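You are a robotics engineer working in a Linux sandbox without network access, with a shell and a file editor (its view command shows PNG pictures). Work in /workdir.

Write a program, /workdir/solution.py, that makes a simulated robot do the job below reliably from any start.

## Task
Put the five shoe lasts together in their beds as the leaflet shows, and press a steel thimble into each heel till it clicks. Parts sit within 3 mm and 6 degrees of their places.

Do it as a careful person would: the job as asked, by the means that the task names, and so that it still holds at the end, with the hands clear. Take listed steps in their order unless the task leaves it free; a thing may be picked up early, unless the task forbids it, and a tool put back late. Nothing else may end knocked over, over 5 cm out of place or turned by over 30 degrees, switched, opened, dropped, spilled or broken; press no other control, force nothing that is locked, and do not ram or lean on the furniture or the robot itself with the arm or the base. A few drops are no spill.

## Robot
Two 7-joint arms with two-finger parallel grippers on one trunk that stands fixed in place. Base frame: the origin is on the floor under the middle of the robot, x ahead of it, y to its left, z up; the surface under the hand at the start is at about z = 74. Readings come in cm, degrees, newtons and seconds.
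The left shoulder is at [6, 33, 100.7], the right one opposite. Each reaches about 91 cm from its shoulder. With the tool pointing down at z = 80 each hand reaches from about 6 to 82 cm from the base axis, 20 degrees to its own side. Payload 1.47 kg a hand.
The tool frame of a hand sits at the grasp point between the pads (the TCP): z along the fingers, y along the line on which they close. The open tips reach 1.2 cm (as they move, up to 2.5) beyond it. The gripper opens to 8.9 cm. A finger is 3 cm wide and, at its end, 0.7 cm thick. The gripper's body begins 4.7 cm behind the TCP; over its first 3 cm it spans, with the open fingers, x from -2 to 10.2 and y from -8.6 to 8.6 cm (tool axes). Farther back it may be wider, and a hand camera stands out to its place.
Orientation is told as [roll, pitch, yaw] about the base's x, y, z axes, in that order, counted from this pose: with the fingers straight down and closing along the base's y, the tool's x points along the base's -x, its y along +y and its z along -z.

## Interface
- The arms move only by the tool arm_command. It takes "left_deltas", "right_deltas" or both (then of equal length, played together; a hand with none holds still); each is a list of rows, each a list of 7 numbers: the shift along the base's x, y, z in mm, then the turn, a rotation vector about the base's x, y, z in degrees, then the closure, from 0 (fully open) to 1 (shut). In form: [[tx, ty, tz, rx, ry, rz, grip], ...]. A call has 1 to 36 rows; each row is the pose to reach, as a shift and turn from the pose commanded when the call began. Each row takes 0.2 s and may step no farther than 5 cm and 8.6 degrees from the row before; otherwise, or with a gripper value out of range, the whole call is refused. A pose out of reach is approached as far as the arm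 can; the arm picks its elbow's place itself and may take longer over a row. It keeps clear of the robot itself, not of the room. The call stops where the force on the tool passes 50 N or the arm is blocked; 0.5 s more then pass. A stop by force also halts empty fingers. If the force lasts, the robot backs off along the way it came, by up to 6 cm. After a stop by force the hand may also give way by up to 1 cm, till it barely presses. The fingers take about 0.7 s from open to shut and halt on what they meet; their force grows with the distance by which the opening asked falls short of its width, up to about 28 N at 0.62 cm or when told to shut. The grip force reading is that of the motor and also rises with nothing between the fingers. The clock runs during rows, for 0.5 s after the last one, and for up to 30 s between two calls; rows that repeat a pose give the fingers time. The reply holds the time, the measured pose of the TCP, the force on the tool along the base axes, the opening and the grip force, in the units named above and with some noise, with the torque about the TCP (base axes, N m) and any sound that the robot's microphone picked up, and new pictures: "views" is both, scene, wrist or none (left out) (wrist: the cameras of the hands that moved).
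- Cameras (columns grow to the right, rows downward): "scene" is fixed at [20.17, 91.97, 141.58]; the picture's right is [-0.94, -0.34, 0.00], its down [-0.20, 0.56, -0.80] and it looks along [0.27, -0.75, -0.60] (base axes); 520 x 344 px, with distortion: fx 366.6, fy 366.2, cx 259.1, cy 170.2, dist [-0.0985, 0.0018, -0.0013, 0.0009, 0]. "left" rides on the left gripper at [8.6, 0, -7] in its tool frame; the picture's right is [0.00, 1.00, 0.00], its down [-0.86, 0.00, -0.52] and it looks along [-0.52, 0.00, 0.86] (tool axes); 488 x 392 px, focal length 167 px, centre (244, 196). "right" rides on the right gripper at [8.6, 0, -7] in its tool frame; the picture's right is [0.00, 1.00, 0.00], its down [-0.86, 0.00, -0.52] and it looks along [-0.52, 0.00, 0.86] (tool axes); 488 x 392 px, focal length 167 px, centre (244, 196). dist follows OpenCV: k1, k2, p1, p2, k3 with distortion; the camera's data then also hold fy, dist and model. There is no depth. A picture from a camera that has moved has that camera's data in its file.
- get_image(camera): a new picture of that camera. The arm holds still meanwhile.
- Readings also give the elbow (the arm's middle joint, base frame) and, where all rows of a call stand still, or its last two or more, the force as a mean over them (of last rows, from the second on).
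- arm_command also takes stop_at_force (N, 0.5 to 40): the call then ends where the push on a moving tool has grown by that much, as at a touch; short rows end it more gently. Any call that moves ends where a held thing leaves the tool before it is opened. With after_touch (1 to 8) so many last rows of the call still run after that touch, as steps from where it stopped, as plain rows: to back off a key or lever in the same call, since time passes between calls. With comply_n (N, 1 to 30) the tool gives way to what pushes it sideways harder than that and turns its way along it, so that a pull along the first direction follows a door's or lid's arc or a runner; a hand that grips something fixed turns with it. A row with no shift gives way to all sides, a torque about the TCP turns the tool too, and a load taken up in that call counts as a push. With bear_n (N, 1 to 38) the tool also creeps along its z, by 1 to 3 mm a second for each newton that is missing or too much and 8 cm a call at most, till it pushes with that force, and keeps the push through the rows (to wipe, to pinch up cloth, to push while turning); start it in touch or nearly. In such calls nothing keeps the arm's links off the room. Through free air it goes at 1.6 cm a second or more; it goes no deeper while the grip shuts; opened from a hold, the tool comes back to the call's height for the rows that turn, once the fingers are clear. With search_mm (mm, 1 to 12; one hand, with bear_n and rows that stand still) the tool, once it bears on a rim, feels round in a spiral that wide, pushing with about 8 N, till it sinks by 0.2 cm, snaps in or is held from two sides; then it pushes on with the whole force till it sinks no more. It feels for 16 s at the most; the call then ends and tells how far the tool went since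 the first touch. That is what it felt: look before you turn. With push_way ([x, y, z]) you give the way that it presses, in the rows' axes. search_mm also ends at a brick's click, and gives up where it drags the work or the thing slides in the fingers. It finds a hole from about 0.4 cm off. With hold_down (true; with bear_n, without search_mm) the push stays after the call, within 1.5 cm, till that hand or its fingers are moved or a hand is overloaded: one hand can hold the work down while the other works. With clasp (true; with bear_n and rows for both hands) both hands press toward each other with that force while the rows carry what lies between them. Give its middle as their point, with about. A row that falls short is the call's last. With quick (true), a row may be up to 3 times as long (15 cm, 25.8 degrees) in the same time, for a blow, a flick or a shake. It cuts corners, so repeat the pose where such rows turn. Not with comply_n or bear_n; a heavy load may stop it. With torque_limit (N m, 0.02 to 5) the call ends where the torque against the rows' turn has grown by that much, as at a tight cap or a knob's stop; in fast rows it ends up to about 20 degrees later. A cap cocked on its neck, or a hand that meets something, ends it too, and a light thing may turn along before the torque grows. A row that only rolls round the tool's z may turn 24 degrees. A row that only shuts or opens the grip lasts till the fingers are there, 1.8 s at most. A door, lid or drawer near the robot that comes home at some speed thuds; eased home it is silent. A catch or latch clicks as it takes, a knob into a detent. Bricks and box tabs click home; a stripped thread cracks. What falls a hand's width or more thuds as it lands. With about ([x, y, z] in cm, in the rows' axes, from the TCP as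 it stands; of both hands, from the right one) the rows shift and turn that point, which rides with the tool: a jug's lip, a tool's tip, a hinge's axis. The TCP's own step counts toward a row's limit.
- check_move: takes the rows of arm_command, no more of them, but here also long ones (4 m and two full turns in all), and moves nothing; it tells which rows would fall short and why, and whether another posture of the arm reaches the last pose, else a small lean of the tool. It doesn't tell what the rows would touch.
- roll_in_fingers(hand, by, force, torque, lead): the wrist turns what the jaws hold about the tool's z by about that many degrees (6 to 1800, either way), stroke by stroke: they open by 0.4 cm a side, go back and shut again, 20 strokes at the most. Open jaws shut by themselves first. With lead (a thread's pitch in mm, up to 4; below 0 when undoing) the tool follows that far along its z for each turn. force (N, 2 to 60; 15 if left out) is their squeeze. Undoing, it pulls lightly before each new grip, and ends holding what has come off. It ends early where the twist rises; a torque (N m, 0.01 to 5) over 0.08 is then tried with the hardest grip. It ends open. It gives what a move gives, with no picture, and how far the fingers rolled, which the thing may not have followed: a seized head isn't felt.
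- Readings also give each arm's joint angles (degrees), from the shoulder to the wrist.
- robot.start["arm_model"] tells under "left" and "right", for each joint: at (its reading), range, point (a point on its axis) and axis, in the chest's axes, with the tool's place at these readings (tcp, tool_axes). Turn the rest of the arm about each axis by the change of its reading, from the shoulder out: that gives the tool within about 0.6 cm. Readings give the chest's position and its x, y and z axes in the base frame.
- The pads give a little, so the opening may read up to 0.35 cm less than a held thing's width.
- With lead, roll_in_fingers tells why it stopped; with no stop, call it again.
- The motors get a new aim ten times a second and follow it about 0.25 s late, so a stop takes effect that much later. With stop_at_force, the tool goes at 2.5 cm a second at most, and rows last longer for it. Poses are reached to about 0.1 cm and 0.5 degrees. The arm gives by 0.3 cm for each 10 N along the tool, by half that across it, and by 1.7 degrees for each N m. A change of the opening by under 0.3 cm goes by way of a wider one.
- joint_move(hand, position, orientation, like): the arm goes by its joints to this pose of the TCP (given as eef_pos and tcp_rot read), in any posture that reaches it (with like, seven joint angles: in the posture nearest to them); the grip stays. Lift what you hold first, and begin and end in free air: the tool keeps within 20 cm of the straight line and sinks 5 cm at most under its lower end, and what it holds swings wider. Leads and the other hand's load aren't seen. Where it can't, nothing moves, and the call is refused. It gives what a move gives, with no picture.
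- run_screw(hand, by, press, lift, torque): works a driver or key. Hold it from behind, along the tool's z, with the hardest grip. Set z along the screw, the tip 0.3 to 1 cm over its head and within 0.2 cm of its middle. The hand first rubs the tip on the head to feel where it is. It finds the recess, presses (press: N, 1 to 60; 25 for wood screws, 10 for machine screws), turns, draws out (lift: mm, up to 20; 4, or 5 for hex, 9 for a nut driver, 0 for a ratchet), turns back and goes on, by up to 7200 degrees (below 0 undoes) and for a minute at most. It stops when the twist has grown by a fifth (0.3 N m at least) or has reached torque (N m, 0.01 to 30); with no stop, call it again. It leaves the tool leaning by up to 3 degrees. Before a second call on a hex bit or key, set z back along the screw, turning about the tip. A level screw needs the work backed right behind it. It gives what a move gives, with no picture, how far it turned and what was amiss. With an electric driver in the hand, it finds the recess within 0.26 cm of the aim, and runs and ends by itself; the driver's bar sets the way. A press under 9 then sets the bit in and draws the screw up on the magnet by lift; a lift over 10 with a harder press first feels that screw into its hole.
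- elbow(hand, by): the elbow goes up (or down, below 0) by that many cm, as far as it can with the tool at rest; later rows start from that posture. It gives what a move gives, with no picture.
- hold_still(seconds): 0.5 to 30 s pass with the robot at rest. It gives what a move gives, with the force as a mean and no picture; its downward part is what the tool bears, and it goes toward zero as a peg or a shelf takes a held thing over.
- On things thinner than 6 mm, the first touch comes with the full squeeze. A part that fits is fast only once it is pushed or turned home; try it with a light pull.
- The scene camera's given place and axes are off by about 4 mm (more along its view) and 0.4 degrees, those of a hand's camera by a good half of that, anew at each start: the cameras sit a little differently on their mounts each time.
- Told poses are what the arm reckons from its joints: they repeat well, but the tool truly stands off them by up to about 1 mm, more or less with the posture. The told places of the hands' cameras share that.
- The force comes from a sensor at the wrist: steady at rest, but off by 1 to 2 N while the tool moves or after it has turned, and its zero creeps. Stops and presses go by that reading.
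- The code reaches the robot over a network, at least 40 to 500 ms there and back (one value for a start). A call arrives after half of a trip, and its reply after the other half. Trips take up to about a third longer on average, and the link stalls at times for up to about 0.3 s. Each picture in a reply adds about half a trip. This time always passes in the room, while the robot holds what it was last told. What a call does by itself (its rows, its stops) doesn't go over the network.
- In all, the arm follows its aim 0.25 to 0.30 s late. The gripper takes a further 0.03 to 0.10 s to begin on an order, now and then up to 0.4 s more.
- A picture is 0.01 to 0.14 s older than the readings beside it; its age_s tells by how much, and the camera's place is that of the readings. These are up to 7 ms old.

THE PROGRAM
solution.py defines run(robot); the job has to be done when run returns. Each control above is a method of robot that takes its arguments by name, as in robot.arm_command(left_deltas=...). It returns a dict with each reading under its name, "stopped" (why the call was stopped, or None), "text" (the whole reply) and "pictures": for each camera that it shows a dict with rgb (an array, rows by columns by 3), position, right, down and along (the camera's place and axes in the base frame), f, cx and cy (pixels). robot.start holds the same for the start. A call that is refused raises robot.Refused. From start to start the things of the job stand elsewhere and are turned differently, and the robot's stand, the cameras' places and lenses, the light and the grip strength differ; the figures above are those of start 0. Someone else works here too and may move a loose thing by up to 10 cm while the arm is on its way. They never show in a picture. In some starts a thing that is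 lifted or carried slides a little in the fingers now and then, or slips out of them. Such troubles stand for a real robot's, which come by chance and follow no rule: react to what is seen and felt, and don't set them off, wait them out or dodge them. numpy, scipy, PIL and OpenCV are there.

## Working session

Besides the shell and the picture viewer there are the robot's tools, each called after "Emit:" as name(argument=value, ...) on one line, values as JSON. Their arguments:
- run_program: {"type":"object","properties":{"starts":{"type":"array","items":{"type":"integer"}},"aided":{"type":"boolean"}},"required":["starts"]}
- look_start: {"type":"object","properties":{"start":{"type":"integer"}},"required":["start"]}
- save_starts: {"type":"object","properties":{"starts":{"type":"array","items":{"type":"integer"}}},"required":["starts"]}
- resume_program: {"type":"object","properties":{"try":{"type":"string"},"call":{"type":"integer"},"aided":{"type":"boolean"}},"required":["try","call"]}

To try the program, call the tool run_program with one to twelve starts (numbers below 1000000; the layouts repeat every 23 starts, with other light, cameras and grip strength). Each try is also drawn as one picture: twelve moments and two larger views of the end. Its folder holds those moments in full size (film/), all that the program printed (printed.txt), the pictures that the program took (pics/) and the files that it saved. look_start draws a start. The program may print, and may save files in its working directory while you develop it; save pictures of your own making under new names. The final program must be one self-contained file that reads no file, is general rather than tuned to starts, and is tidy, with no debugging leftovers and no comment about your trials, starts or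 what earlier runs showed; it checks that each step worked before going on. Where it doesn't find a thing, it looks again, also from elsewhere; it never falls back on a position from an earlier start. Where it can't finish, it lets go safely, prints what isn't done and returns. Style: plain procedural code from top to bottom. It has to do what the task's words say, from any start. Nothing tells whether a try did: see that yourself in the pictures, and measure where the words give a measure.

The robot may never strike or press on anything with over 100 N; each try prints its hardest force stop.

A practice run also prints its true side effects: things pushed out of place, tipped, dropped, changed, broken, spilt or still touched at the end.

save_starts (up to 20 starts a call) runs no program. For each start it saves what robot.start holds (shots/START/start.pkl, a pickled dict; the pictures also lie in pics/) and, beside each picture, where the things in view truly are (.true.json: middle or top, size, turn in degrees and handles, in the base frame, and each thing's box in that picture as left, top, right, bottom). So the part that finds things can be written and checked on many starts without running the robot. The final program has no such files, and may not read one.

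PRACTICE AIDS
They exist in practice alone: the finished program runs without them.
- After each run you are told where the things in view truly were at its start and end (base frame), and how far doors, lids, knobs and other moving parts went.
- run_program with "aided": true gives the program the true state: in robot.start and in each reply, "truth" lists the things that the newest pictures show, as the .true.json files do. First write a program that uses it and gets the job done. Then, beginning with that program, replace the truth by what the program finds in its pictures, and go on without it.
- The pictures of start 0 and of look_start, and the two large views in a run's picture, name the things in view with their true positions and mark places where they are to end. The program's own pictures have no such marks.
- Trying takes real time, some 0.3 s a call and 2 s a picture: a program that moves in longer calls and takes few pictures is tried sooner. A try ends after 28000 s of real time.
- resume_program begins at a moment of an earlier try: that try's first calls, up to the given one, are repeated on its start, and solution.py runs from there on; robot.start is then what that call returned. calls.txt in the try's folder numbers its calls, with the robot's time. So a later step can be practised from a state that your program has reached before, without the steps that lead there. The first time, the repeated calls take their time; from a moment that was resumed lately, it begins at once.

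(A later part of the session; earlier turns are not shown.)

```bash
cd /workdir; cat src/h_work.py
```

```text
# ---------------------------------------------------------------- picking up and holding

HOVER = 7.0  # how far back from a grip, or above a goal, the hand stops to look
LIFT = 2.5  # how far a thing is lifted before its hold is checked


def pick_up(job, thing, plan):
    """Grip and lift a thing. Gives the hold (hand, thing, and its pose in the tool frame), or None."""
    hand, spot = plan["hand"], centre_of(thing)
    say("plan", thing["name"], {k: v for k, v in plan.items() if k != "pose"}, plan["pose"][:3, 2], plan["pose"][:3, 0])
    grasp, hover = np.linalg.inv(thing["pose"]) @ plan["pose"], plan["pose"] @ shift(-HOVER * Z)
    set_gap(job, hand, plan["opening"])
    view = go(job, hand, hover) and look(job, hand)
    if not (view and check_place(job, thing, view)):
        say("NO HOVER", bool(view))
        thing["failed"].append((hand, plan["pose"]))
        lose(thing)
        return None
    report(job, thing, "hover")
    if not thing["doubted"] and moved_things(job, [view], spot):
        say("NEIGHBOUR", [t["name"] for t in moved_things(job, [view], spot)])
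        thing["doubted"] = True
        look_again(job, spot)
        return None
    thing["doubted"] = False
    if norm(centre_of(thing) - spot) > 0.5 or norm(turn_between(plan["pose"], thing["pose"] @ grasp)) > 12:
        return None
    blocked = move_to(job, hand, thing["pose"] @ grasp, stop_at_force=5)["stopped"]
    if not blocked and not presence(job, thing, look_between_fingers(job, hand)) < 0.6:
        leeway = 0.15 * plan["width"] + 0.3
        set_gap(job, hand, plan["width"] - leeway - 0.5)  # so that one finger alone cannot push it far
        if finger_gap(job, hand) > plan["width"] - leeway:
            set_gap(job, hand, 0)
        gap, hold = finger_gap(job, hand), new_hold(job, hand, thing)
        if abs(gap - plan["width"]) < leeway:
            move_by(job, hand, LIFT * Z, speed=4)
            say("gap", gap, finger_gap(job, hand))
            if finger_gap(job, hand) > gap - 0.5 and see_hold(job, hold):
                return hold
            if finger_gap(job, hand) > EMPTY:
                move_by(job, hand, -LIFT * Z, speed=0.6, stop_at_force=4)
        set_gap(job, hand, max(plan["opening"], gap + RELEASE))
    say("PICK FAILED", blocked, locals().get("gap"))
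    thing["failed"].append((hand, plan["pose"]))
    lose(thing)
    move_to(job, hand, hover, speed=6)
    return None


def new_hold(job, hand, thing):
    """The hold on a thing that the fingers have just shut on. The pads turn a thimble square and centre it."""
    grip = np.linalg.inv(tool_pose(job, hand)) @ thing["pose"]
    if thing["kind"] == "thimble":
        middle, axis = apply(grip, thing["centre"]), grip[:3, 2]
        square = axis * (Y if abs(axis[1]) > 0.7 else X + Z)
        grip = shift(-middle[1] * Y) @ about(middle, turn_onto(axis, square)) @ grip
    return {"hand": hand, "thing": thing, "grip": grip, "origin": tool_pose(job, hand)}


def look_between_fingers(job, hand):
    """A picture for what lies between the fingers, which they cannot hide."""
    view = look(job, hand)
    return dict(view, hidden=view["palm"], whole=view)


def grip_point(hold):
    return apply(hold["grip"], THIMBLE_LENGTH * Z) if hold["thing"]["kind"] == "thimble" else 1.5 * Z


def line_of_sight(hold):
    return unit(grip_point(hold) - place_of(CAMERA_MOUNT))


def see_hold(job, hold):
    """Measure how the thing sits in the fingers. Gives the picture, or None if it is not seen there."""
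    hand, thing = hold["hand"], hold["thing"]
    if finger_gap(job, hand) < EMPTY:
        return None
    view = look_between_fingers(job, hand)
    start, frame = view["tool"] @ hold["grip"], view["tool"] @ shift(grip_point(hold))
    if thing["kind"] == "thimble":
        slide = np.r_[np.cross(Y, line_of_sight(hold)), 0, 0, 0]
        fits = [fit_thimble(thing, [view], start, freedoms, frame)
                for freedoms in ([0.2 * slide], [slide], [slide, (0, 0, 0, 0, 40, 0)])]
        (pose, quality), _ = max(zip(fits, (0, 0.06, 0.2)), key=lambda entry: entry[0][1] - entry[1])
        good = quality > 0.18
    else:
        views = [part_view(job, thing, view)]
        pose, quality = fit_outline(job, thing, views, start, (0.3, 0.05, 0.3, 1.5, 4, 2), frame)
        if quality < 0.7:
            slips = [np.eye(4), shift(across(-Z, frame[:3, 1]))]
            slips += [about(place_of(frame), turn(angle * frame[:3, 1])) for angle in (-15, 15)]
            wide = max((fit_outline(job, thing, views, slip @ start, (1, 0.3, 1, 8, 15, 12), frame, (16, 12) + REACHES)
                        for slip in slips[:4 if quality < 0.5 else 1]), key=lambda fit: fit[1])
            if wide[1] > quality + 0.13:
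                pose, quality = wide
        good = quality > 0.45 or (quality > 0.25 and overlap(views[0], thing, pose)[0] > 0.7)
    grip = np.linalg.inv(view["tool"]) @ pose
    say("hold", quality, apply(grip, thing["centre"]) - apply(hold["grip"], thing["centre"]), turn_between(hold["grip"], grip), finger_gap(job, hand))
    thing["pose"] = pose if good else start
    hold["grip"] = np.linalg.inv(view["tool"]) @ thing["pose"]
    report(job, thing, "held")
    return view["whole"] if good else None


def follow_hand(job, hold):
    """Tells whether the thing is still held. If it is not, its pose stays where it was last held."""
    held = finger_gap(job, hold["hand"]) > EMPTY
    if held:
        hold["thing"]["pose"] = tool_pose(job, hold["hand"]) @ hold["grip"]
    return held


def carry(job, hold, pose):
    """Bring the held thing to a pose in free air. Gives the picture of it there, or None."""
    thing = hold["thing"]
    load = apply(hold["grip"], thing["points"][::3])
    if joined(job, thing):
        move_by(job, hold["hand"], (HEEL_HEIGHT - LIFT) * Z, speed=4)
    arrived = go(job, hold["hand"], pose @ np.linalg.inv(hold["grip"]), load, [thing])
    return see_hold(job, hold) if follow_hand(job, hold) and arrived else None


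def move_held(job, hold, pose, **options):
    move_to(job, hold["hand"], pose @ np.linalg.inv(hold["grip"]), **options)
    return follow_hand(job, hold)


def feel_along(job, hold, aim, path, force=3.5):
    """Lead the held thing slowly through (x, y, z, speed) in the aim's frame till it meets something."""
    rows, start = [np.zeros((1, 3))], place_of(hold["thing"]["pose"])
    for *point, speed in path:
        way = apply(aim, point) - start
        rows.append(np.linspace(rows[-1][-1], way, int(norm(way - rows[-1][-1]) / (0.2 * speed)) + 2)[1:])
    rows = np.concatenate(rows[1:])
    rows = rows[np.linspace(0, len(rows) - 1, min(len(rows), 36)).round().astype(int)]
    send(job, hold["hand"], np.c_[rows, 0 * rows], stop_at_force=force)
    return follow_hand(job, hold)


def height_over(thing, pose):
    return apply(thing["pose"] - pose, thing["centre"])[2]


def lowest_point(thing):
    return apply(thing["pose"], thing["points"])[:, 2].min()


def let_go(job, hold, rise):
    hand = hold["hand"]
    set_gap(job, hand, finger_gap(job, hand) + RELEASE)
    move_by(job, hand, rise * Z, speed=8)


# ---------------------------------------------------------------- putting things together

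def ring_of_nudges(*radii):
    return [np.zeros(3)] * 2 + [nudge for i, radius in enumerate(radii) for nudge in circle(radius, 0, 6 * i + 6)]


# For each kind: the way into its place as (x, y, z, speed), the force that ends it, the height under which
# it is in, and the shifts to try where it snags. The heel comes down behind the forepart and closes up to it.
WAYS_IN = {
    "forepart": (((-0.05, 0, 1.2, 0), (-0.05, 0, -0.25, 0.6)), 3.5, 0.22, ring_of_nudges(0.25)),
    "heel": (((-0.3, 0, 6, 0), (-0.3, 0, 5.1, 0.7), (-0.1, 0, 4.5, 0.5), (-0.08, 0, 0.7, 1.4), (-0.08, 0, -0.25, 0.7)),
             5.5, 0.25, ring_of_nudges(0.17)),
    "thimble": (((0, 0, 0.6, 0), (0, 0, -0.4, 0.45), (0, 0, -1.1, 0.6)), 6.5, -0.7, ring_of_nudges(0.15, 0.3))}


def plate_shift(job, view):
    """By how much the plate stands off its known place as the arm reckons it in this posture."""
    def misfit(values):
        return dot(project(view, apply(job["plate"], points) + values) - found, normals)

    values = np.zeros(3)
    for reach in (3, 2, 1.5):
        points, found, normals = bed_edges(view, view["camera"], shift(values) @ job["plate"], reach)
        values = robust_step(misfit, values, (0.04, 0.04, 0.02), reach / 4)
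    say("plate", values, len(points))
    return values


def lead_in(job, hold, aim):
    """Lead the held thing into its place, trying again beside it where it snags. Tells whether it is in."""
    thing, hand = hold["thing"], hold["hand"]
    (entry, *path), force, depth, nudges = WAYS_IN[thing["kind"]]
    for nudge in nudges:
        above = aim @ shift(entry[:3] + nudge)
        for _ in range(3):
            apart = norm(place_of(thing["pose"]) - place_of(above))
            if apart < 0.06:
                break
            if not (move_held(job, hold, above, stop_at_force=5) and (apart < 0.25 or see_hold(job, hold))):
                return False
        in_sight = thing["kind"] != "heel"  # down in its bed a heel shows too little of its outline
        if not feel_along(job, hold, aim @ shift(nudge), path, force) or (in_sight and not see_hold(job, hold)):
            return False
        height = height_over(thing, aim)
        say("lead", nudge, place_of(np.linalg.inv(aim) @ thing["pose"]), height, job["readings"][hand + "_contact_force"])
        if height < depth:
            return True
        if thing["kind"] == "thimble" and nudge is nudges[0] and abs(height) > 0.2:
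            sight = line_of_sight(hold)  # the touch tells the slip along it, which the camera cannot
            slip = np.clip(height, -0.45, 0.45) * sight / (tool_pose(job, hand)[2, :3] @ sight)
            hold["grip"] = shift(-slip) @ hold["grip"]
        move_by(job, hand, max(entry[2] - height, 0.5) * Z, speed=4)
        if not (follow_hand(job, hold) and (in_sight or see_hold(job, hold))):
            return False
    return False


def seat_part(job, hold, goal):
    """Put a forepart into its bed, or slide a heel down its forepart's dovetail. Tells whether it let go."""
    thing = hold["thing"]
    view = carry(job, hold, shift(HOVER * Z) @ goal)
    if view is None or hand_clearance(obstacles(job, None, [thing]), (goal @ np.linalg.inv(hold["grip"]))[None],
                                      finger_gap(job, hold["hand"]))[0] < -0.15:
        return False
    offset = shift(plate_shift(job, view))
    aim = offset @ goal
    if thing["kind"] == "heel":
        forepart = part(job, "forepart", thing["size"])
        if presence(job, forepart, view) < 0.6:
            lose(forepart)
            return False
        aim, _ = fit_outline(job, forepart, [part_view(job, forepart, view)], aim,
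                             (0.04, 0.04, 0.01, 0.01, 0.01, 0.5), reaches=REACHES[3:])
    if not lead_in(job, hold, aim):
        return False
    let_go(job, hold, HOVER)
    view = look(job, hold["hand"])
    check_seat(job, thing, [dict(view, camera=shift(-plate_shift(job, view)) @ view["camera"])])
    report(job, thing, "put")
    return True


def hole_pose(heel):
    """The pose of a thimble whose foot stands in the mouth of this heel's hole."""
    return heel["pose"] @ shift(hole_mouth(heel))


def hole_shift(job, heel, view):
    """By how much the picture shows a heel's hole off its known place; zero if it does not show it."""
    def misfit(values):
        return dot(project(view, apply(heel["pose"], points) + values) - found, normals)[fall > 8]

    view, values = part_view(job, heel, view), np.zeros(3)
    for reach in REACHES[2:]:
        points, found, normals, fall = hole_edges(view, heel, shift(values) @ heel["pose"], reach)
        values = robust_step(misfit, values, (0.2, 0.2, 0.005), reach / 3)
    say("hole", values, (abs(misfit(values)) < 0.6).sum())
    return values if (abs(misfit(values)) < 0.6).sum() >= 10 else np.zeros(3)


def seat_thimble(job, hold, goal):
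    """Put a thimble into a heel's hole and press it home, also if it slips out just over it. Tells whether it did."""
    thing, heel = hold["thing"], open_heel(job)
    aside = (goal @ np.linalg.inv(hold["grip"]))[:3, :3] @ np.cross(line_of_sight(hold), Y)
    sight = (goal @ np.linalg.inv(hold["grip"]))[:3, :3] @ line_of_sight(hold)
    view = carry(job, hold, shift(3.5 * Z + 2 * unit(across(aside, Z)) * (sight[2] < -0.8)) @ goal)
    aim = goal
    if view:
        covered = view["hidden"] | grown(silhouette(view, thing["pose"], thing["pieces"]), 1)
        aim = shift(hole_shift(job, heel, dict(view, hidden=covered))) @ goal
    if view and lead_in(job, hold, aim):
        aim = thing["pose"]
    elif follow_hand(job, hold) or norm(across(place_of(tool_pose(job, hold["hand"]) - goal), Z)) > 5:
        return False
    mouth, clicks = at_height(place_of(aim)[:2], place_of(goal)[2]), job["clicks"]
    let_go(job, hold, 2.5)
    thing["pose"] = goal @ shift((FLANGE_THICKNESS - THIMBLE_LENGTH) * Z)
    height = press_home(job, hold["hand"], mouth)
    if job["clicks"] > clicks or FLANGE_THICKNESS < height < 1:
        thing["seated"] = heel["plugged"] = True
        heel["clicked"] = job["clicks"] > clicks
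    else:
        lose(thing)
    return True


def press_home(job, hand, mouth):
    """Press on a hole with shut fingertips, ever harder, till it clicks. Gives the height at which they bore."""
    place, here = mouth + (tip_reach(0) + 2.2) * Z, tool_pose(job, hand)
    pose = shift(place) @ turn_onto(here[:3, 2], -Z) @ shift(-place_of(here)) @ here
    if norm(turn_between(here, pose)) > 15 or solve_arm(hand, pose)[1] < 3 or norm(place - place_of(here)) > 5:
        hand = min(HANDS, key=lambda arm: norm(mouth - SHOULDER[arm]))
        poses = upright_tool(place, np.arange(0, 360, 15)[:, None])
        pose = poses[np.argmin(abs(solve_arm(hand, poses)[0][:, 6]))]
        if not go(job, hand, pose):
            return np.inf
    set_gap(job, hand, 0)
    clicks = job["clicks"]
    move_to(job, hand, pose)
    move_by(job, hand, -1.3 * Z, speed=1.5, stop_at_force=4)
    for force in (8, 14, 22, 32):
        send(job, hand, np.zeros((8, 6)), bear_n=force)
        say("press", force, place_of(tool_pose(job, hand)) - mouth - tip_reach(0) * Z, job["readings"][hand + "_contact_force"])
        height = place_of(tool_pose(job, hand))[2] - tip_reach(0) - mouth[2]
        if job["clicks"] > clicks or height < FLANGE_THICKNESS:
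            break
    move_by(job, hand, 4 * Z, speed=6)
    return height


# ---------------------------------------------------------------- setting things down on the way

def free_spots(job, hand, thing):
    """Spots of the bench in this hand's reach with room for the thing and the fingers round it, best first."""
    points = bench_points(job, 1.5, TABLE + 2).reshape(-1, 3)
    solids = obstacles(job, None, [thing])[1:]
    radius = {"forepart": 5, "heel": 4, "thimble": 2.5}[thing["kind"]]
    room, more_room = (ball_clearance(solids, points[:, None], radius + extra) for extra in (0, 3))
    reach = [norm(across(points - SHOULDER[arm], Z)) for arm in (hand, OTHER[hand])]
    inside = depth_within(job, BENCH_CORNERS, points)
    costs = abs(reach[0] - 50) / 3 + np.maximum(reach[1] - 65, 0) / 4 - 3 * more_room - np.minimum(inside, 13)
    usable, spots = (room > 0) & (reach[0] < 76) & (inside > 5), []
    for i in np.argsort(costs):
        if usable[i] and len(spots) < 7 and all(norm(points[i] - spot) > 6 for spot in spots):
            spots.append(points[i])
    return spots


def plan_staging(job, hold, goals, taken):
    """Where to set the held thing down so that it can be gripped anew for one of the goals; or None."""
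    hand, thing, gap = hold["hand"], hold["thing"], finger_gap(job, hold["hand"])
    solids, held = obstacles(job, hand, [thing]), thing["pose"]
    spots = [spot for spot in free_spots(job, hand, thing) if all(norm(spot - other) > 9 for other in taken)]
    (costs,), (lifts,), rests = plan_releases(thing, hold["grip"][None], [gap])
    least, best = np.inf, None
    for i in np.argsort(costs)[np.arange(8) ** 2]:
        if best is not None or np.isinf(costs[i]):
            break
        for spot, yaws in itertools.product(spots, np.arange(0, 360, 30).reshape(4, 3)):
            poses = shift(lifts[i] * Z) @ [resting_pose(job, thing, DOWNS[i], yaw, spot) for yaw in yaws]
            cost, pose = plan_put(solids, hand, hold["grip"], gap, poses)
            if least > 25 and cost < least:
                thing["pose"] = on_floor(job, thing, turn_onto(pose[:3, :3] @ rests[i], -Z) @ pose, spot)
                plan = plan_pick(job, thing, goals, least - cost)
                if plan:
                    least, best = cost + plan["cost"], pose
    thing["pose"] = held
    say("staging", least, None if best is None else (place_of(best), -best[2, :3]))
    return best


def set_down(job, hold, goals, taken=()):
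    """Set the held thing on the bench, away from the spots that are taken, to be found and gripped anew."""
    thing, hand = hold["thing"], hold["hand"]
    for attempts_left in range(7)[::-1]:
        if not follow_hand(job, hold):
            say("LOST", thing["name"], place_of(tool_pose(job, hand)))
            break
        pose = plan_staging(job, hold, goals, taken)
        if pose is None:
            thing["failed"].append((hand, hold["origin"]))
        else:
            taken = [*taken, apply(pose, thing["centre"])] if attempts_left % 2 else taken
            carry(job, hold, shift(HOVER * Z) @ pose)
            if follow_hand(job, hold) and norm(across(apply(thing["pose"] - pose, thing["centre"]), Z)) < 3:
                move_held(job, hold, shift(Z) @ pose, stop_at_force=5)
            elif attempts_left:
                continue
        drop = lowest_point(thing) - TABLE
        if not (follow_hand(job, hold)
                and feel_along(job, hold, shift(place_of(thing["pose"])), [(0, 0, -drop - 0.4, 0.5)])):
            continue
        if pose is not None and attempts_left and lowest_point(thing) > TABLE + 0.8:
            say("BLOCKED", lowest_point(thing))
            move_by(job, hand, LIFT * Z, speed=6)
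            continue
        set_gap(job, hand, finger_gap(job, hand) + RELEASE)
        move_to(job, hand, tool_pose(job, hand) @ shift(-HOVER * Z), speed=4)
        if pose is not None and norm(place_of(thing["pose"] - pose)) < 2:
            thing["pose"] = pose
            if tilt_of(pose) < 1 and check_place(job, thing, look(job, hand)):
                report(job, thing, "staged")
                return
        break
    lose(thing)


# ---------------------------------------------------------------- the job

LEAFLET_ORDER = ("orange", "green", "yellow", "red", "blue")
TRIES = 16  # for each thing
PATIENCE = 3600  # seconds for the whole job


def open_heel(job):
    return next((thing for thing in job["things"]
                 if thing["kind"] == "heel" and thing["seated"] and not thing["plugged"]), None)


def goals_of(job, thing):
    """The poses in which a thing may be let into its place."""
    if thing["kind"] != "thimble":
        return bed_pose(job, thing["size"])[None]
    heel = open_heel(job) or dict(part(job, "heel", 2), pose=bed_pose(job, 2))
    return hole_pose(heel) @ turn(np.outer(range(0, 360, 15), Z))


def make_room(job, thing, goals):
    """Set aside a loose thing that keeps the hand from this one or its place. Tells whether there is such a one."""
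    spots = [centre_of(thing), place_of(goals[0])]
    least = (plan_pick(job, thing, goals) or {"cost": np.inf})["cost"]
    for other in loose_things(job):
        if other is thing or other["pose"] is None or norm(spots - centre_of(other)).min() > 15:
            continue
        pose, other["pose"] = other["pose"], None
        helps = plan_pick(job, thing, goals, least - 10)
        other["pose"] = pose
        plan = helps and plan_pick(job, other, goals_of(job, other), max(least - STAGING_COST, 30), staging_cost=0)
        if plan:
            say("ROOM", other["name"])
            hold = pick_up(job, other, plan)
            if hold:
                set_down(job, hold, goals_of(job, other), spots)
            return True
    return False


def shift_last(job, heel):
    """Shift a last that is together, but not down in its bed, home by its heel. Failing that, take the heel off."""
    goals, forepart = goals_of(job, heel), other_half(job, heel)
    plan = plan_pick(job, heel, goals)
    near = norm(place_of(heel["pose"] - goals[0])) < 1.2 and not heel["shifted"]
    hold = plan and pick_up(job, heel, plan)
    if hold:
        heel["shifted"], heel["seated"] = near, False
        if near:
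            move_held(job, hold, goals[0] @ shift((-0.1, 0, LIFT)), speed=0.5, stop_at_force=6)
            feel_along(job, hold, goals[0], WAYS_IN["heel"][0][-2:], WAYS_IN["heel"][1])
            let_go(job, hold, HOVER)
            lose(heel)
        else:
            set_down(job, hold, goals)
        lose(forepart)


def advance(job, thing):
    """Bring a thing one move nearer to its place: into it, or to where it can be gripped better."""
    if thing["kind"] == "forepart" and joined(job, thing):
        shift_last(job, other_half(job, thing))
        return
    goals = goals_of(job, thing)
    plan = plan_pick(job, thing, goals)
    hampered = plan is None or plan["cost"] > 75 + 50 * tipped(thing) or (thing["tries"] > 4 and not plan["direct"])
    if hampered and make_room(job, thing, goals):
        return
    if plan is None:
        say("NO PLAN", thing["name"])
        thing["tries"] += 3
        lose(thing)
        return
    hold = pick_up(job, thing, plan)
    if hold is None:
        return
    hand = hold["hand"]
    _, goal = plan_put(obstacles(job, hand, [thing]), hand, hold["grip"], finger_gap(job, hand), goals)
    if goal is None or not plan["square"]:
        set_down(job, hold, goals)
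    elif not (seat_thimble if thing["kind"] == "thimble" else seat_part)(job, hold, goal):
        snagged = follow_hand(job, hold)
        set_down(job, hold, goals)
        if snagged:
            lose(thing)
            look_again(job, place_of(goal))


def next_thing(job):
    """The first thing in the leaflet's order that can be put in its place. Thimbles that stand go first."""
    foreparts, heels = ([part(job, kind, COLOURS.index(colour)) for colour in LEAFLET_ORDER]
                        for kind in ("forepart", "heel"))
    due = foreparts + [heel for heel, forepart in zip(heels, foreparts) if forepart["seated"]]
    if open_heel(job):
        found = [thing for thing in thimbles(job) if thing["pose"] is not None]
        due += sorted(found, key=lambda thing: (tipped(thing), -centre_of(thing)[1]))
    return next((thing for thing in due if not (thing["seated"] or thing["missing"] or thing["tries"] >= TRIES)), None)


def assemble(job):
    """Put things into their places for as long as there is one to be found and worth another try."""
    for thing in job["things"]:
        thing["missing"] = False
    while job["readings"]["clock"] < PATIENCE:
        for thing in job["things"]:
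            if thing["pose"] is None and not thing["missing"]:
                search(job, thing)
        thing = next_thing(job)
        if thing is None:
            return
        thing["tries"] += 1
        if thing["pose"] is not None:
            advance(job, thing)


def inspect(job):
    """Look over the lasts, and press again where no click was heard."""
    for size in (3, 1):
        look_again(job, place_of(bed_pose(job, size)))
    for heel in job["things"]:
        if heel["seated"] and heel["plugged"] and not heel["clicked"]:
            clicks = job["clicks"]
            press_home(job, "left", place_of(hole_pose(heel)))
            heel["clicked"] = job["clicks"] > clicks


def undone(job):
    parts = [thing for thing in job["things"] if thing["kind"] != "thimble"]
    return ([f"the {thing['name']} is not in its bed" for thing in parts if not thing["seated"]]
            + [f"no thimble has clicked into the {thing['name']}" for thing in parts
               if thing["kind"] == "heel" and not thing["clicked"]])


def run(robot):
    job = new_job(robot)
    if any(survey(job, overview) for overview in overviews(job)):
        for _ in range(3):
            assemble(job)
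            inspect(job)
            if not undone(job):
                break
        for hand in HANDS:
            park(job, hand)
    else:
        print("The plate with the beds was not found.")
    print("Not done: " + "; ".join(undone(job)) if undone(job) else "All five lasts are together, with their thimbles.")
```

```bash
cd /workdir; cat src/g_survey.py src/dev.py; cat t32.py; cat t6.py | head -60
```

```text
# ---------------------------------------------------------------- surveying the bench

def new_job(robot):
    things = [new_thing(kind, size) for kind in ("forepart", "heel", "thimble") for size in range(len(COLOURS))]
    job = {"robot": robot, "readings": {}, "things": things, "plate": None, "leaflet": None, "clutter": [],
           "closure": dict.fromkeys(HANDS, 0.0), "clicks": 0, "glimpses": []}
    for name, count in (("arm_offset", 3), ("tool_offset", 3), ("mount_error", 6)):
        job[name] = {hand: np.zeros(count) for hand in HANDS}
    note(job, robot.start)
    return job


def look_from(job, hand, poses):
    """Take a picture from each of the tool poses that the hand can get to."""
    views = []
    solids = obstacles(job, hand)
    if job["closure"][hand] > 0 and hand_clearance(solids, tool_pose(job, hand)[None], OPEN)[0] > 0.5:
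        set_gap(job, hand, OPEN)
    for pose in poses:
        here = tool_pose(job, hand)
        if solve_arm(hand, pose)[1] < 0 or clearance(solids, hand, pose[None], finger_gap(job, hand))[0] < 1:
            continue
        line = shift(np.linspace(place_of(here) - place_of(pose), 0, 12)) @ pose
        joints, spare, _, _ = solve_arm(hand, line)
        straight = (views and norm(turn_between(here, pose)) < 3 and spare.min() > 0 and np.ptp(joints[:, 6]) < 90
                    and clearance(solids, hand, line, finger_gap(job, hand)).min() > 1)
        if straight or go(job, hand, pose):
            move_to(job, hand, pose, speed=15)
            views.append(look(job, hand))
    return views


def sweep_poses(job, hand):
    """Tool poses from which the camera covers this hand's half of the bench."""
    stations = [(-14, y) for y in (-3, 9, 21, 33)] + [(8, y) for y in (35, 22, 9, -4)]
    poses = []
    for x, y in stations:
        pose = job["plate"] @ upright_tool((x, SIDE[hand] * (y + 8.6), 16), SIDE[hand] * 90)
        nearer = shift(np.outer(np.arange(20), -X)) @ pose
        poses.append(nearer[np.argmax(solve_arm(hand, nearer)[1] > 1)])
    return poses


def calibration_poses(job, hand):
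    """Tool poses that show the plate with the camera turned and tilted in different ways."""
    stations = (((-4, 3, 12), 0, 0), ((-7, -1, 10), -90, -20), ((-6, 5, 10), 180, 10))
    return [job["plate"] @ upright_tool((x, SIDE[hand] * y, z), SIDE[hand] * yaw) @ turn(tilt * Y)
            for (x, y, z), yaw, tilt in stations]


def overviews(job):
    """Yields pairs of pictures of the bench: those of the start, then others from high above it."""
    yield [make_view(job, hand, job["robot"].start["pictures"][hand]) for hand in HANDS]
    for ahead, aside in ((40, 22), (52, 18)):
        for hand in HANDS:
            move_by(job, hand, (ahead, SIDE[hand] * aside, TABLE + 32) - place_of(tool_pose(job, hand)))
        yield [look(job, hand) for hand in HANDS]


def survey(job, overview):
    """Find the plate, calibrate on it and find everything on the bench. Tells whether the plate was found."""
    job["plate"] = find_plate(overview)
    if job["plate"] is None:
        return False
    job["leaflet"] = job["plate"] @ shift((15, 0, TABLE - BED_FLOOR))
    views = []
    for hand in HANDS[::-1]:
        views += look_from(job, hand, sweep_poses(job, hand)) + look_from(job, hand, calibration_poses(job, hand))
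    if not calibrate(job, views):
        return False
    leaflet = find_leaflet(job, views)
    if leaflet is not None:
        job["leaflet"] = leaflet
    for thing in job["things"]:
        if thing["kind"] != "thimble":
            thing["pose"] = find_part(job, thing, views)
    job["clutter"] = find_clutter(job, views)
    find_thimbles(job, views)
    return True


def find_thimbles(job, views, near=None, radius=0):
    """Give the thimbles that are not accounted for the poses of those that the views show. Note faint ones."""
    model, sightings = new_thing("thimble"), []
    for score, rough in thimble_guesses(job, views, near, radius):
        spot = apply(rough, model["centre"])
        nearest = best_views(views, spot, 4)
        if nearest and is_news(job, rough):
            pose, _ = refine_thimble(job, model, nearest, rough)
            misses = sum(norm(place_of(grip) - spot) < 3.5 for thing in thimbles(job) for _, grip in thing["failed"])
            sightings.append((score * faintest_side(model, nearest, pose) * 0.75 ** misses, pose))
            say("thimble", sightings[-1][0], score, np.array(model["quality"]), apply(pose, model["centre"]), pose[:3, 2])
    job["glimpses"] += sightings
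    take_sightings(job, sightings, 0.19)


def is_news(job, pose):
    """Whether no thimble is known to lie at this pose."""
    return all(thing["pose"] is None or norm(apply(thing["pose"] - pose, thing["centre"])) > 1.5
               for thing in thimbles(job))


def take_sightings(job, sightings, least):
    for worth, pose in sorted(sightings, key=lambda sighting: -sighting[0]):
        lost = [thing for thing in thimbles(job) if thing["pose"] is None]
        if lost and worth > least and is_news(job, pose):
            lost[0]["pose"] = pose


def look_round(job, spot):
    """Three pictures of a spot from different sides."""
    yaw, lean = grid(range(0, 360, 30), (0, 15, 30)).reshape(-1, 2).T[..., None]
    options = []
    for hand, height in itertools.product(HANDS, (12, 17)):
        outward = unit((spot - SHOULDER[hand]) * (1, 1, 0))
        poses = shift(spot) @ turn(lean * np.cross(outward, Z)) @ turn(yaw * Z) @ POINT_DOWN
        rows = poses[:, None] @ shift([(-5, -7, -height), (-1, 0, 1 - height), (-5, 7, -height)])
        solids = obstacles(job, hand)
        costs = posture_cost(solids, hand, rows) + height + norm(place_of(tool_pose(job, hand)) - spot) / 10
        costs[hand_clearance(solids, rows, OPEN).min(1) < 1.5] = np.inf
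        options.append((costs.min(), hand, rows[costs.argmin()]))
    _, hand, poses = min(options, key=lambda option: option[0])
    return look_from(job, hand, poses)


# ---------------------------------------------------------------- keeping track of things

def loose_things(job):
    return [thing for thing in job["things"] if not thing["seated"]]


def lose(thing):
    thing.update(last_pose=latest_pose(thing), pose=None, seated=False)


def presence(job, thing, view):
    """How clearly the picture shows a thing where it is known to lie: 1 or near it, 0, or NaN if out of sight."""
    shape = silhouette(view, thing["pose"], thing["pieces"])
    if thing["kind"] != "thimble":
        view = part_view(job, thing, view)
        sure = shape & (view["glare"] | ~view["unsure"])
        return (view["own"] | (view["coarse"][0] > 14))[sure].mean() if sure.sum() > max(300, shape.sum() / 2) else np.nan
    covered = view["hidden"] | np.pad(np.zeros(np.subtract(shape.shape, 8), bool), 4, constant_values=True)
    for other in job["things"]:
        if other["kind"] != "thimble" and other["pose"] is not None:
            covered |= silhouette(view, other["pose"], other["pieces"])
    if not shape.any() or covered[shape].any() or norm(centre_of(thing) - place_of(view["camera"])) > 30:
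        return np.nan
    return min(fit_thimble(thing, [view], thing["pose"], np.diag([0.3, 0.3, 0, 0, 0, 0])[:2])[1] / 0.35, 1)


def moved_things(job, views, spot):
    """The loose things round a spot that the pictures do not show where they were known to lie."""
    near = [thing for thing in loose_things(job) if thing["pose"] is not None and norm(centre_of(thing) - spot) < 22]
    shares = [np.array([presence(job, thing, view) for view in views]) for thing in near]
    return [thing for thing, share in zip(near, shares) if np.isfinite(share).any() and mean_seen(share) < 0.7]


def check_place(job, thing, view):
    """Bring a thing's pose up to date from one picture. Tells whether it lies where it was known to lie."""
    if thing["kind"] == "thimble":
        if abs(thing["pose"][2, 2]) > 0.9:
            pose, quality = fit_thimble(thing, [view], thing["pose"], np.diag([0.6, 0.6, 0, 0, 0, 0])[:2])
        else:
            pose, quality = refine_thimble(job, thing, [view], thing["pose"], 0.05)
            say("ends", np.array(thing["quality"]))
        there = quality > 0.33
    else:
        quality, pose = settle_on(job, thing, [part_view(job, thing, view)], thing["pose"], True)
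        there = quality > 0.55
    say("check", thing["name"], quality, place_of(pose) - place_of(thing["pose"]))
    if there:
        thing["pose"] = pose
    return there


def in_its_place(job, thing, pose):
    goal = bed_pose(job, thing["size"])
    off = np.maximum(apply(pose - goal, thing["centre"]), (-np.inf, -np.inf, 0))  # it cannot lie under the bed
    return norm(off) < 0.33 and norm(turn_between(goal, pose)) < 6


def check_seat(job, thing, views):
    """Measure whether a part that was put into its bed sits in its place. One view does not tell its height."""
    views = [part_view(job, thing, view) for view in views]
    goal = bed_pose(job, thing["size"])
    level, quality = fit_outline(job, thing, views, goal, (0.3, 0.3, 0.01, 0.01, 0.01, 3))
    pose = level
    if len(views) > 1:
        pose, quality = fit_outline(job, thing, views, goal, (0.3, 0.3, 0.1, 1, 1, 3))
    say("seat", thing["name"], len(views), quality, apply(pose - goal, thing["centre"]), turn_between(goal, pose))
    if quality > 0.4 and in_its_place(job, thing, pose):
        thing["pose"], thing["seated"] = level, True
    else:
        thing["pose"] = pose
        lose(thing)


def find_lost(job, views, near=None, radius=0):
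    if not views:
        return
    for thing in job["things"]:
        if thing["pose"] is None and thing["kind"] != "thimble":
            thing["pose"] = find_part(job, thing, views)
            thing["seated"] = thing["pose"] is not None and in_its_place(job, thing, thing["pose"])
            report(job, thing, "found")
    if any(thing["pose"] is None for thing in thimbles(job)):
        find_thimbles(job, views, near, radius)


def look_again(job, spot):
    """Bring the poses of the things round a spot up to date."""
    spot = at_height(spot[:2], TABLE + 2)
    views = look_round(job, spot)
    for thing in moved_things(job, views, spot):
        say("MOVED", thing["name"])
        lose(thing)
    for thing in job["things"]:
        if thing["seated"] and thing["kind"] != "thimble" and norm(centre_of(thing) - spot) < 12:
            if len(best_views(views, centre_of(thing), 3)) > 1:
                check_seat(job, thing, views)
    find_lost(job, views, spot, 20)


def search(job, thing):
    """Look for a lost thing where it was last seen, then all over the bench, then spot by spot from other sides."""
    last_seen = place_of(job["plate"]) if thing["last_pose"] is None else apply(thing["last_pose"], thing["centre"])
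    job["glimpses"] = []
    look_again(job, last_seen)
    if thing["pose"] is None:
        find_lost(job, [view for hand in HANDS for view in look_from(job, hand, sweep_poses(job, hand))])
    for spot in sorted(bench_points(job, 18, TABLE).reshape(-1, 3), key=lambda spot: norm(spot - last_seen)):
        if thing["pose"] is None:
            look_again(job, spot)
    if thing["pose"] is None:
        take_sightings(job, job["glimpses"], 0.08)
        say("GUESS", thing["pose"])
    thing["missing"] = thing["pose"] is None



# ---- development only
import pickle, time
SHOTS=[];TIMES={}
class Spy:
    def __init__(s,r): s.r=r; s.start=r.start; s.Refused=r.Refused; s.truth=r.start.get('truth'); s.n=0
    def __getattr__(s,name):
        def f(**k):
            t=time.time(); s.n+=1
            try: r=getattr(s.r,name)(**k)
            except s.Refused as e: print('REFUSED',name,e); raise
            finally: TIMES.setdefault(name,[]).append(time.time()-t)
            if r.get('stopped'): print('  [%d] stop:'%s.n,[r[h+'_eef_pos'] for h in HANDS if h+' hand' in r['stopped']],r['stopped'][8:90])
            for key in r:
                if 'heard' in key and r[key]: print('  [%d]'%s.n,key,r[key])
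            if r.get('truth') and r.get('pictures'): s.truth=r['truth']
            return r
        return f
_make_view=make_view
def make_view(job,hand,picture):
    v=_make_view(job,hand,picture)
    SHOTS.append(dict(hand=hand,picture=dict(picture,rgb=cv2.imencode('.png',picture['rgb'],[16,1])[1]),gap=v['gap'],truth=job['robot'].truth,tag=job.get('tag'),call=job['robot'].n)); v['n']=len(SHOTS)-1
    return v
def dump(job=None):
    pickle.dump(SHOTS,open('shots.pkl','wb'))
    if job: pickle.dump({k:v for k,v in job.items() if k in('arm_offset','mount_error','plate')},open('job.pkl','wb'))
    print({k:(len(v),round(sum(v))) for k,v in TIMES.items()})
np.set_printoptions(precision=2,suppress=True,linewidth=200)
def say(*a): print(*[round(float(x),2) if isinstance(x,float) else {k:(round(float(v),2) if isinstance(v,float) else str(v)) for k,v in x.items()} if isinstance(x,dict) else x for x in a])
def report(job,th,tag):
    if th['pose'] is None: print('   shot',len(SHOTS)-1,tag,th['name'],'lost');return
    pts=th['points'];c=apply(th['pose'],(pts.min(0)+pts.max(0))/2)
    T=[t for t in job['robot'].truth or [] if t['name'].replace(' last','').replace('steel ','')==th['name']]
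    SHOTS[-1].update(tag=tag,name=th['name'],pose=th['pose'])
    if T:
        t=min(T,key=lambda t:norm(c-t['centre']))
        print('   [%d] shot %d'%(job['robot'].n,len(SHOTS)-1),tag,th['name'],'est-true',c-t['centre'],'yaw %.1f/%.0f'%(angle_about(X,th['pose'][:3,0]*(1,1,0),Z),(t['yaw']+270)%360-180),'tilt %.1f/%s'%(tilt_of(th['pose']),t['tilt']),t['centre'])
    else: print('   [%d] shot %d'%(job['robot'].n,len(SHOTS)-1),tag,th['name'],c,'tilt %.1f'%tilt_of(th['pose']))
"""closed-loop planning with perfect execution; args: seed-lo seed-hi [layout]"""
from t6 import *
LOG=[]
def pick(job,th,p):
    job['readings'][p['hand']+'_finger_gap']=p['width']
    if p['cost']>30 or not p['direct']: LOG.append('%s %s c%.0f'%(th['name'][0]+th['name'].split()[-1][0],p['hand'][0],p['cost']))
    return dict(hand=p['hand'],thing=th,grip=np.linalg.inv(p['pose'])@th['pose'],origin=p['pose'])
def seat(job,hold,goal):
    th=hold['thing'];th['pose']=goal
    if th['kind']=='thimble': h=open_heel(job);h['plugged']=h['clicked']=True
    th['seated']=True;return True
def down(job,hold,goals,taken=()):
    th=hold['thing'];s=lib.plan_staging(job,hold,goals,taken)
    if s is None: LOG.append('NOSTAGE');th['failed'].append((hold['hand'],hold['origin']));return
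    R=plan_releases(th,hold['grip'][None],[3])[2][(DOWNS@-s[2,:3]).argmax()]
    th['pose']=on_floor(job,th,turn_onto(s[:3,:3]@R,-Z)@s,apply(s,th['centre']));LOG.append('>(%.0f,%.0f)%s;'%(*centre_of(th)[:2],' ROOM' if len(taken) else ''))
def find(job,th): th['pose']=th['last_pose'];LOG.append('NOPLAN '+th['name'])
lib.pick_up=pick;lib.seat_part=lib.seat_thimble=seat;lib.set_down=down;lib.search=find
def setup(seed):
    s=seed%23;job=true_job(s);job['things']=[t for t in job['things'] if t['pose'] is not None or t['kind']!='thimble'];rng=np.random.default_rng(seed)
    def free(th,P):
        c=apply(P,th['centre']);pts=apply(P,th['points'][::5])
        return ball_clearance(obstacles(job,None,[th])[1:],pts,0.5)>0 and depth_within(job,BENCH_CORNERS,pts).min()>2 and min(norm(across(c-SHOULDER[h],Z)) for h in HANDS)<82
    for th in job['things']:
        while th['pose'] is None:
            P=resting_pose(job,th,(0,0,-1),rng.uniform(0,360),np.array([rng.uniform(42,85),rng.uniform(20,50)*(1 if th['kind']=='forepart' else -1),76]))
            if free(th,P): th['pose']=P
    if seed>=23:
        for i in rng.permutation(len(job['things']))[:5]:
            th=job['things'][i]
            for _ in range(30):
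                a=rng.uniform(0,6.3);P=shift(rng.uniform(3,10)*np.array([np.cos(a),np.sin(a),0]))@about(centre_of(th),turn(rng.uniform(-40,40)*Z))@th['pose']
                if free(th,P): th['pose']=P;break
    return job
if __name__=='__main__':
  for seed in eval(sys.argv[1]):
    try: job=setup(seed)
    except KeyError: continue
    LOG.clear();t=time.time();lib.assemble(job)
    print(seed,seed%23,place_of(job['plate'])[:2],'FAIL' if loose_things(job) else 'ok',round(time.time()-t),' '.join(LOG)[:330],flush=True)
from off import *
from truth import things
import sys
def true_job(s):
    job=new_job(Fake(pickle.load(open(f'shots/{s}/start.pkl','rb'))));T=things(s);N={t['name'].replace(' last',''):t for t in T}
    V=[make_view(job,h,job['robot'].start['pictures'][h]) for h in HANDS]
    p=place_of(find_plate(V));job['plate']=shift((round((p[0]-47.6)/5)*5+47.6,round((p[1]-3)/5)*5+3,BED_FLOOR))
    L=[t for t in T if t['name']=='leaflet' and t['centre'][1]<40]
    job['leaflet']=shift((*L[0]['centre'][:2],74))@turn((L[0]['yaw']+90)*Z)@shift(-9.35*X) if L else job['plate']@shift((24,0,-1.2))
    for th in job['things']:
        if th['name'] in N: th['pose']=true_pose(th,N[th['name']])
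    b=N['thimble block'];job['clutter']=[solid(shift(b['centre'])@turn(b['yaw']*Z),box_corners((-12.5,-2,-.8),(12.5,2,.8)))]
    for x,hx,hy in((4.5,4.8,1.9),(-5.4,2.1,3.1),(-12.8,2.5,2.5)): job['clutter'].append(solid(job['plate']@shift((x,56,-1.2)),box_corners((-hx,-hy,0),(hx,hy,3.2))))
    for t in T:
        if 'steel' in t['name']:
            th=new_thing('thimble');th['pose']=resting_pose(job,th,RESTS['thimble'][int(t['tilt']>5)],{0:186,5:-12,16:193}.get(s,0),np.array(t['centre']));job['things'].append(th)
    return job
if __name__=='__main__':
  for s in map(int,sys.argv[1:]) if sys.argv[1:] else range(23):
    job=true_job(s);t0=time.time();out=[]
    for n,i in enumerate([2,1,0,4,3,7,6,5,9,8]+list(range(10,len(job['things'])))):
        th=job['things'][i]
        if th['kind']=='thimble': goals=np.concatenate([hole_pose(h)@shift(-.8*Z)@turn(np.outer(range(0,360,15),Z)) for h in job['things'][5:10]])
        else: goals=bed_pose(job,th['size'])[None]
        if th['pose'] is not None:
            p=plan_pick(job,th,goals)
            if p is None: out.append('%s NONE %s'%(th['name'],place_of(th['pose'])))
            elif p['cost']>22: out.append('%s %s c%.0f t%.0f roll%.0f %s%s'%(th['name'],p['hand'][0],p['cost'],angle_between(p['pose'][:3,2],-Z),np.degrees(np.arcsin(p['pose'][2,1])),'D' if p['direct'] else 'STAGE','' if p['square'] else ' skew'))
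        th['pose']=None if th['kind']=='thimble' else goals[0]
    print(s,place_of(job['plate'])[:2],round(time.time()-t0),'; '.join(out),flush=True)
```

```bash
cd /workdir; cat src/c_cam.py; cat rep.py; cat lg.sh lg2.sh
```

```text
# ---------------------------------------------------------------- pictures

def chroma(image):
    red, green, blue = np.moveaxis(image, -1, 0)
    return np.stack([red - (green + blue) / 2, (green - blue) * 0.866], -1)


def hue_axis(hue):
    return np.array([np.cos(np.radians(hue)), np.sin(np.radians(hue))], np.float32)


def white_balanced(rgb):
    """The picture scaled so that its commonest tint, that of the bench, is a mid grey."""
    image = rgb.astype(np.float32)
    samples = image[:300:3, ::3].reshape(-1, 3) + 1
    samples = samples[(samples.min(1) > 0.62 * samples.max(1)) & (samples.mean(1) > 0.6 * samples.mean())]
    tints = samples / samples.mean(1, keepdims=True)
    white = np.median(tints, 0)
    for _ in range(3):
        apart = abs(tints - white).max(1)
        white = np.median(tints[apart <= np.median(apart)], 0)
    return image * (150 / np.median(samples.mean(1)) / white).astype(np.float32)


def colour_labels(image):
    """For each pixel the index of its part colour, WOOD, or -1."""
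    hue, saturation, value = cv2.split(cv2.cvtColor(cv2.GaussianBlur(image, (0, 0), 0.7), cv2.COLOR_RGB2HSV))
    labels = np.full(hue.shape, -1, np.int8)
    bands = ((WOOD, 22, 90, 0.25), (0, 40, 62, 0.42), (1, 90, 160, 0.2), (2, 13, 28, 0.55), (3, 195, 235, 0.36),
             (4, -12, 12, 0.42))
    for label, low, high, least in bands:
        labels[((hue - low) % 360 < high - low) & (saturation > least) & (saturation * value > 12)] = label
    return labels


def make_view(job, hand, picture):
    camera = shift(picture["position"])
    axes = np.array([picture["right"], picture["down"], picture["along"]], float).T
    camera[:3, :3] = Rotation.from_matrix(axes).as_matrix()
    image = white_balanced(picture["rgb"])
    view = {"hand": hand, "told": camera, "image": image, "labels": colour_labels(image),
            "focal": picture["f"], "middle": np.array([picture["cx"], picture["cy"]]) - 0.5,
            "gap": finger_gap(job, hand)}
    locate_view(job, view)
    return view


def camera_pose(view, arm_offset, mount_error):
    return shift(arm_offset) @ view["told"] @ shift(mount_error[:3]) @ turn(mount_error[3:])


def locate_view(job, view):
    """Apply the calibration to a view, and mark the pixels that its own hand hides."""
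    hand = view["hand"]
    view["camera"] = camera_pose(view, job["arm_offset"][hand], job["mount_error"][hand])
    view["tool"] = shift(job["arm_offset"][hand]) @ view["told"] @ np.linalg.inv(CAMERA_MOUNT)
    tip, half = tip_reach(view["gap"]), view["gap"] / 2
    finger = box_corners((-1.55, half, tip - 4.6), (1.55, half + 1.25, tip - 0.9))
    finger = np.r_[finger, box_corners((-1.55, half, tip - 1), (1.55, half + 0.7, tip))]
    link = np.r_[box_corners((-1.4, half, tip - 6.5), (1.4, half + 1.4, tip - 4)),
                 box_corners((-1, 1, -7), (1, 5 + 0.45 * view["gap"], tip - 5.8))]
    body = box_corners((-2, -5.2, -7.5), (2.1, 5.2, -4.6))
    fingers = [finger, link, finger * (1, -1, 1), link * (1, -1, 1)]
    view["palm"] = grown(silhouette(view, view["tool"], [body]), 2)
    view["hidden"] = grown(silhouette(view, view["tool"], fingers), 2) | view["palm"]


def look(job, hand):
    view = make_view(job, hand, job["robot"].get_image(camera=hand)["pictures"][hand])
    job["tool_offset"][hand] += place_of(view["tool"]) - place_of(tool_pose(job, hand))
    return view


def project(view, points, camera=None):
    camera = view["camera"] if camera is None else camera
    local = (points - place_of(camera)) @ camera[:3, :3]
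    return local[..., :2] / np.maximum(local[..., 2:], 0.3) * view["focal"] + view["middle"]


def back_project(view, pixel, z):
    """Where the ray through a pixel meets the level z."""
    ray = view["camera"][:3, :3] @ np.r_[(pixel - view["middle"]) / view["focal"], 1]
    eye = place_of(view["camera"])
    return eye + ray * (z - eye[2]) / min(ray[2], -1e-3)


def sample(channel, pixels):
    """The channel's values at a 2-D array of pixels; NaN outside the picture."""
    return cv2.remap(channel, pixels.astype(np.float32), None, cv2.INTER_LINEAR, borderValue=(np.nan,) * 4)


def masked(channel, hidden):
    return np.where(hidden, np.nan, channel).astype(np.float32)


def grown(mask, pixels):
    return cv2.dilate(mask.astype(np.uint8), np.ones((2 * pixels + 1,) * 2, np.uint8)) > 0


def silhouette(view, pose, pieces):
    mask = np.zeros(view["labels"].shape, np.uint8)
    for piece in pieces:
        points = apply(pose, piece)
        points = points[(points - place_of(view["camera"])) @ view["camera"][:3, 2] > 0.3]
        if len(points):
            pixels = np.round(project(view, points).clip(-6000, 6000) * 4).astype(np.int32)
            cv2.fillConvexPoly(mask, cv2.convexHull(pixels), 1, shift=2)
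    return mask > 0


def find_edges(channel, pixels, normals, reach, brightness=None):
    """Along each normal the place where the channel falls most steeply, and by how much it falls.

    A change of brightness, which is sharper than one of colour, counts where it goes with the fall."""
    steps = np.arange(-reach - 2, reach + 2.01, 0.25)
    lines = pixels[:, None] + steps[:, None] * normals[:, None]
    profiles = sample(channel, lines)
    seen = np.isfinite(profiles).all(1)
    profiles = np.nan_to_num(profiles)
    slope = -gaussian_filter1d(profiles, 3, axis=1, order=1, mode="nearest")
    if brightness is not None:
        change = gaussian_filter1d(np.nan_to_num(sample(brightness, lines)), 3, axis=1, order=1, mode="nearest")
        slope = np.sqrt(np.maximum(slope, 0) * (abs(slope) + 0.7 * abs(change)))
    row, peak = np.arange(len(pixels)), slope[:, 8:-8].argmax(1) + 8
    before, top, after = slope[row, peak - 1], slope[row, peak], slope[row, peak + 1]
    offset = steps[peak] + 0.25 * np.clip((before - after) / (2 * (before - 2 * top + after) - 1e-6), -1, 1)
    fall = (profiles[row, peak - 8] - profiles[row, peak + 8]) * (top >= np.maximum(before, after))
    return pixels + offset[:, None] * normals, np.where(seen, fall, np.nan)


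def robust_step(misfit, values, spread, scale):
    """One Gauss-Newton step that discounts misfits beyond the scale and keeps values within their spread."""
    errors = misfit(values)
    slopes = np.stack([(misfit(values + 1e-3 * step) - errors) * 1e3 for step in np.eye(len(values))], -1)
    prior = 0.25 / np.square(spread)
    step = np.zeros(len(values))
    for _ in range(3):
        weighted = slopes.T / (1 + ((errors + slopes @ step) / scale) ** 2)
        step = -np.linalg.solve(weighted @ slopes + np.diag(prior), weighted @ errors + prior * values)
    return values + step


def top_down(views, channels, points):
    """The channels of all views sampled at a 2-D array of points; NaN where a view does not see them."""
    return np.array([sample(masked(channel, view["hidden"]), project(view, points))
                     for view, channel in zip(views, channels)])


def mean_seen(values, axis=0):
    return np.nansum(values, axis) / np.maximum(np.isfinite(values).sum(axis), 1)


# ---------------------------------------------------------------- the plate, and calibrating on it

def find_plate(views):
    """The plate's rough pose from the pattern of its five wooden beds, or None."""
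    cell = 0.25
    xs, ys = np.arange(20, 100, cell), np.arange(-60, 60, cell)
    wood = top_down(views, [view["labels"] == WOOD for view in views], at_height(grid(xs, ys), PLATE_TOP))
    wood = mean_seen(wood).astype(np.float32)
    best, pose = 0.6, None
    for yaw in np.arange(-20, 21, 2):
        pattern = np.zeros((104, 168), np.float32)
        outlines = apply(turn(yaw * Z), at_height(bed_outlines(), 0))[..., 1::-1] / cell + (84, 52)
        cv2.fillPoly(pattern, list(np.round(outlines).astype(np.int32)), 1)
        _, score, _, (column, row) = cv2.minMaxLoc(cv2.matchTemplate(wood, pattern, cv2.TM_CCOEFF_NORMED))
        if score > best:
            best, pose = score, shift((xs[row + 52], ys[column + 84], BED_FLOOR)) @ turn(yaw * Z)
    return pose


def bed_edges(view, camera, plate, reach):
    """Points of the beds' outlines (plate frame), where the picture shows them, and their normals there."""
    outlines = bed_outlines()
    points, outward = outlines.reshape(-1, 2), outline_normals(outlines).reshape(-1, 2)
    eye = apply(np.linalg.inv(plate), place_of(camera))
    points = at_height(points, (PLATE_TOP - BED_FLOOR) * (dot(eye[:2] - points, outward) > 0))
    pixels = project(view, apply(plate, points), camera)
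    normals = -outline_normals(pixels.reshape(outlines.shape)).reshape(-1, 2)
    light = view["image"] if reach > 2 else view["image"] ** 2 / 300
    covered = view["hidden"] | ((view["labels"] >= 0) & (view["labels"] != WOOD))
    found, fall = find_edges(masked(light[..., 0] - light[..., 2], covered), pixels, normals, reach)
    good = fall > 12
    return points[good], found[good], normals[good]


def calibrate(job, views):
    """Fit the plate's pose, each camera's seat on its mount and each arm's offset to the beds' outlines."""
    rough = job["plate"]

    def plate_at(values):
        return shift((*values[:2], 0)) @ rough @ turn(values[2] * Z)

    def camera_at(values, view):
        own = values[3:].reshape(2, 9)[HANDS.index(view["hand"])]
        return camera_pose(view, own[:3], own[3:])

    def misfit(values):
        plate = plate_at(values)
        return np.concatenate([dot(project(view, apply(plate, points), camera_at(values, view)) - found, normals)
                               for view, (points, found, normals) in zip(views, edges)])

    values = np.zeros(21)
    spread = np.r_[2, 2, 3, np.tile([0.05, 0.05, 0.02, 0.3, 0.3, 0.5, 0.3, 0.3, 0.3], 2)]
    for reach in (7, 5, 4, 3, 2, 1.5, 1.5):
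        edges = [bed_edges(view, camera_at(values, view), plate_at(values), reach) for view in views]
        values = robust_step(misfit, values, spread, reach / 4)
    errors = abs(misfit(values))
    if len(errors) < 300 or np.median(errors) > 0.45:
        return False
    job["plate"] = plate_at(values)
    for hand, own in zip(HANDS, values[3:].reshape(2, 9)):
        job["arm_offset"][hand], job["mount_error"][hand] = own[:3], own[3:]
    for view in views:
        locate_view(job, view)
    return True


def rep(f,a,b):
    p=f if f.startswith('/') else '/workdir/src/'+f
    s=open(p).read();assert s.count(a)==1,(s.count(a),a);open(p,'w').write(s.replace(a,b))

def cut(f,a,b,new=''):
    s=open('/workdir/src/'+f).read();i=s.index(a);j=s.index(b,i) if b else len(s)
    open('/workdir/src/'+f,'w').write(s[:i]+new+s[j:])
#!/bin/sh
# short log
for d in "$@"; do echo "== $d"; grep -v "shot.* \(held\|hover\|put\) \|^hold\|^plate\|^gap\|^check\|the force on the tool changed\|heard snap\|^hole\|^seat\|^press 8\|^ *$\|^lead \[0. 0. 0.\]\|^thimble -\|^thimble 0.0\|REFUSED" runs/$d/printed.txt | sed "s/{'cost': //; s/'hand': //; s/'opening': //; s/'width': //; s/'square': 'True', //; s/'direct': 'True'}//" | cut -c1-150; done
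#!/bin/sh
./lg.sh $1 | grep -v "^thimble\|^ends\|^ \[\|^staging\|^NO HOVER T" | cut -c1-${3:-110} | awk '{k=$0; gsub(/[0-9.\-\[\] ]+/,"",k); if(k==p){n++} else {if(n)print "   ... x" n; n=0; print}; p=k}' | head -${2:-100}
```

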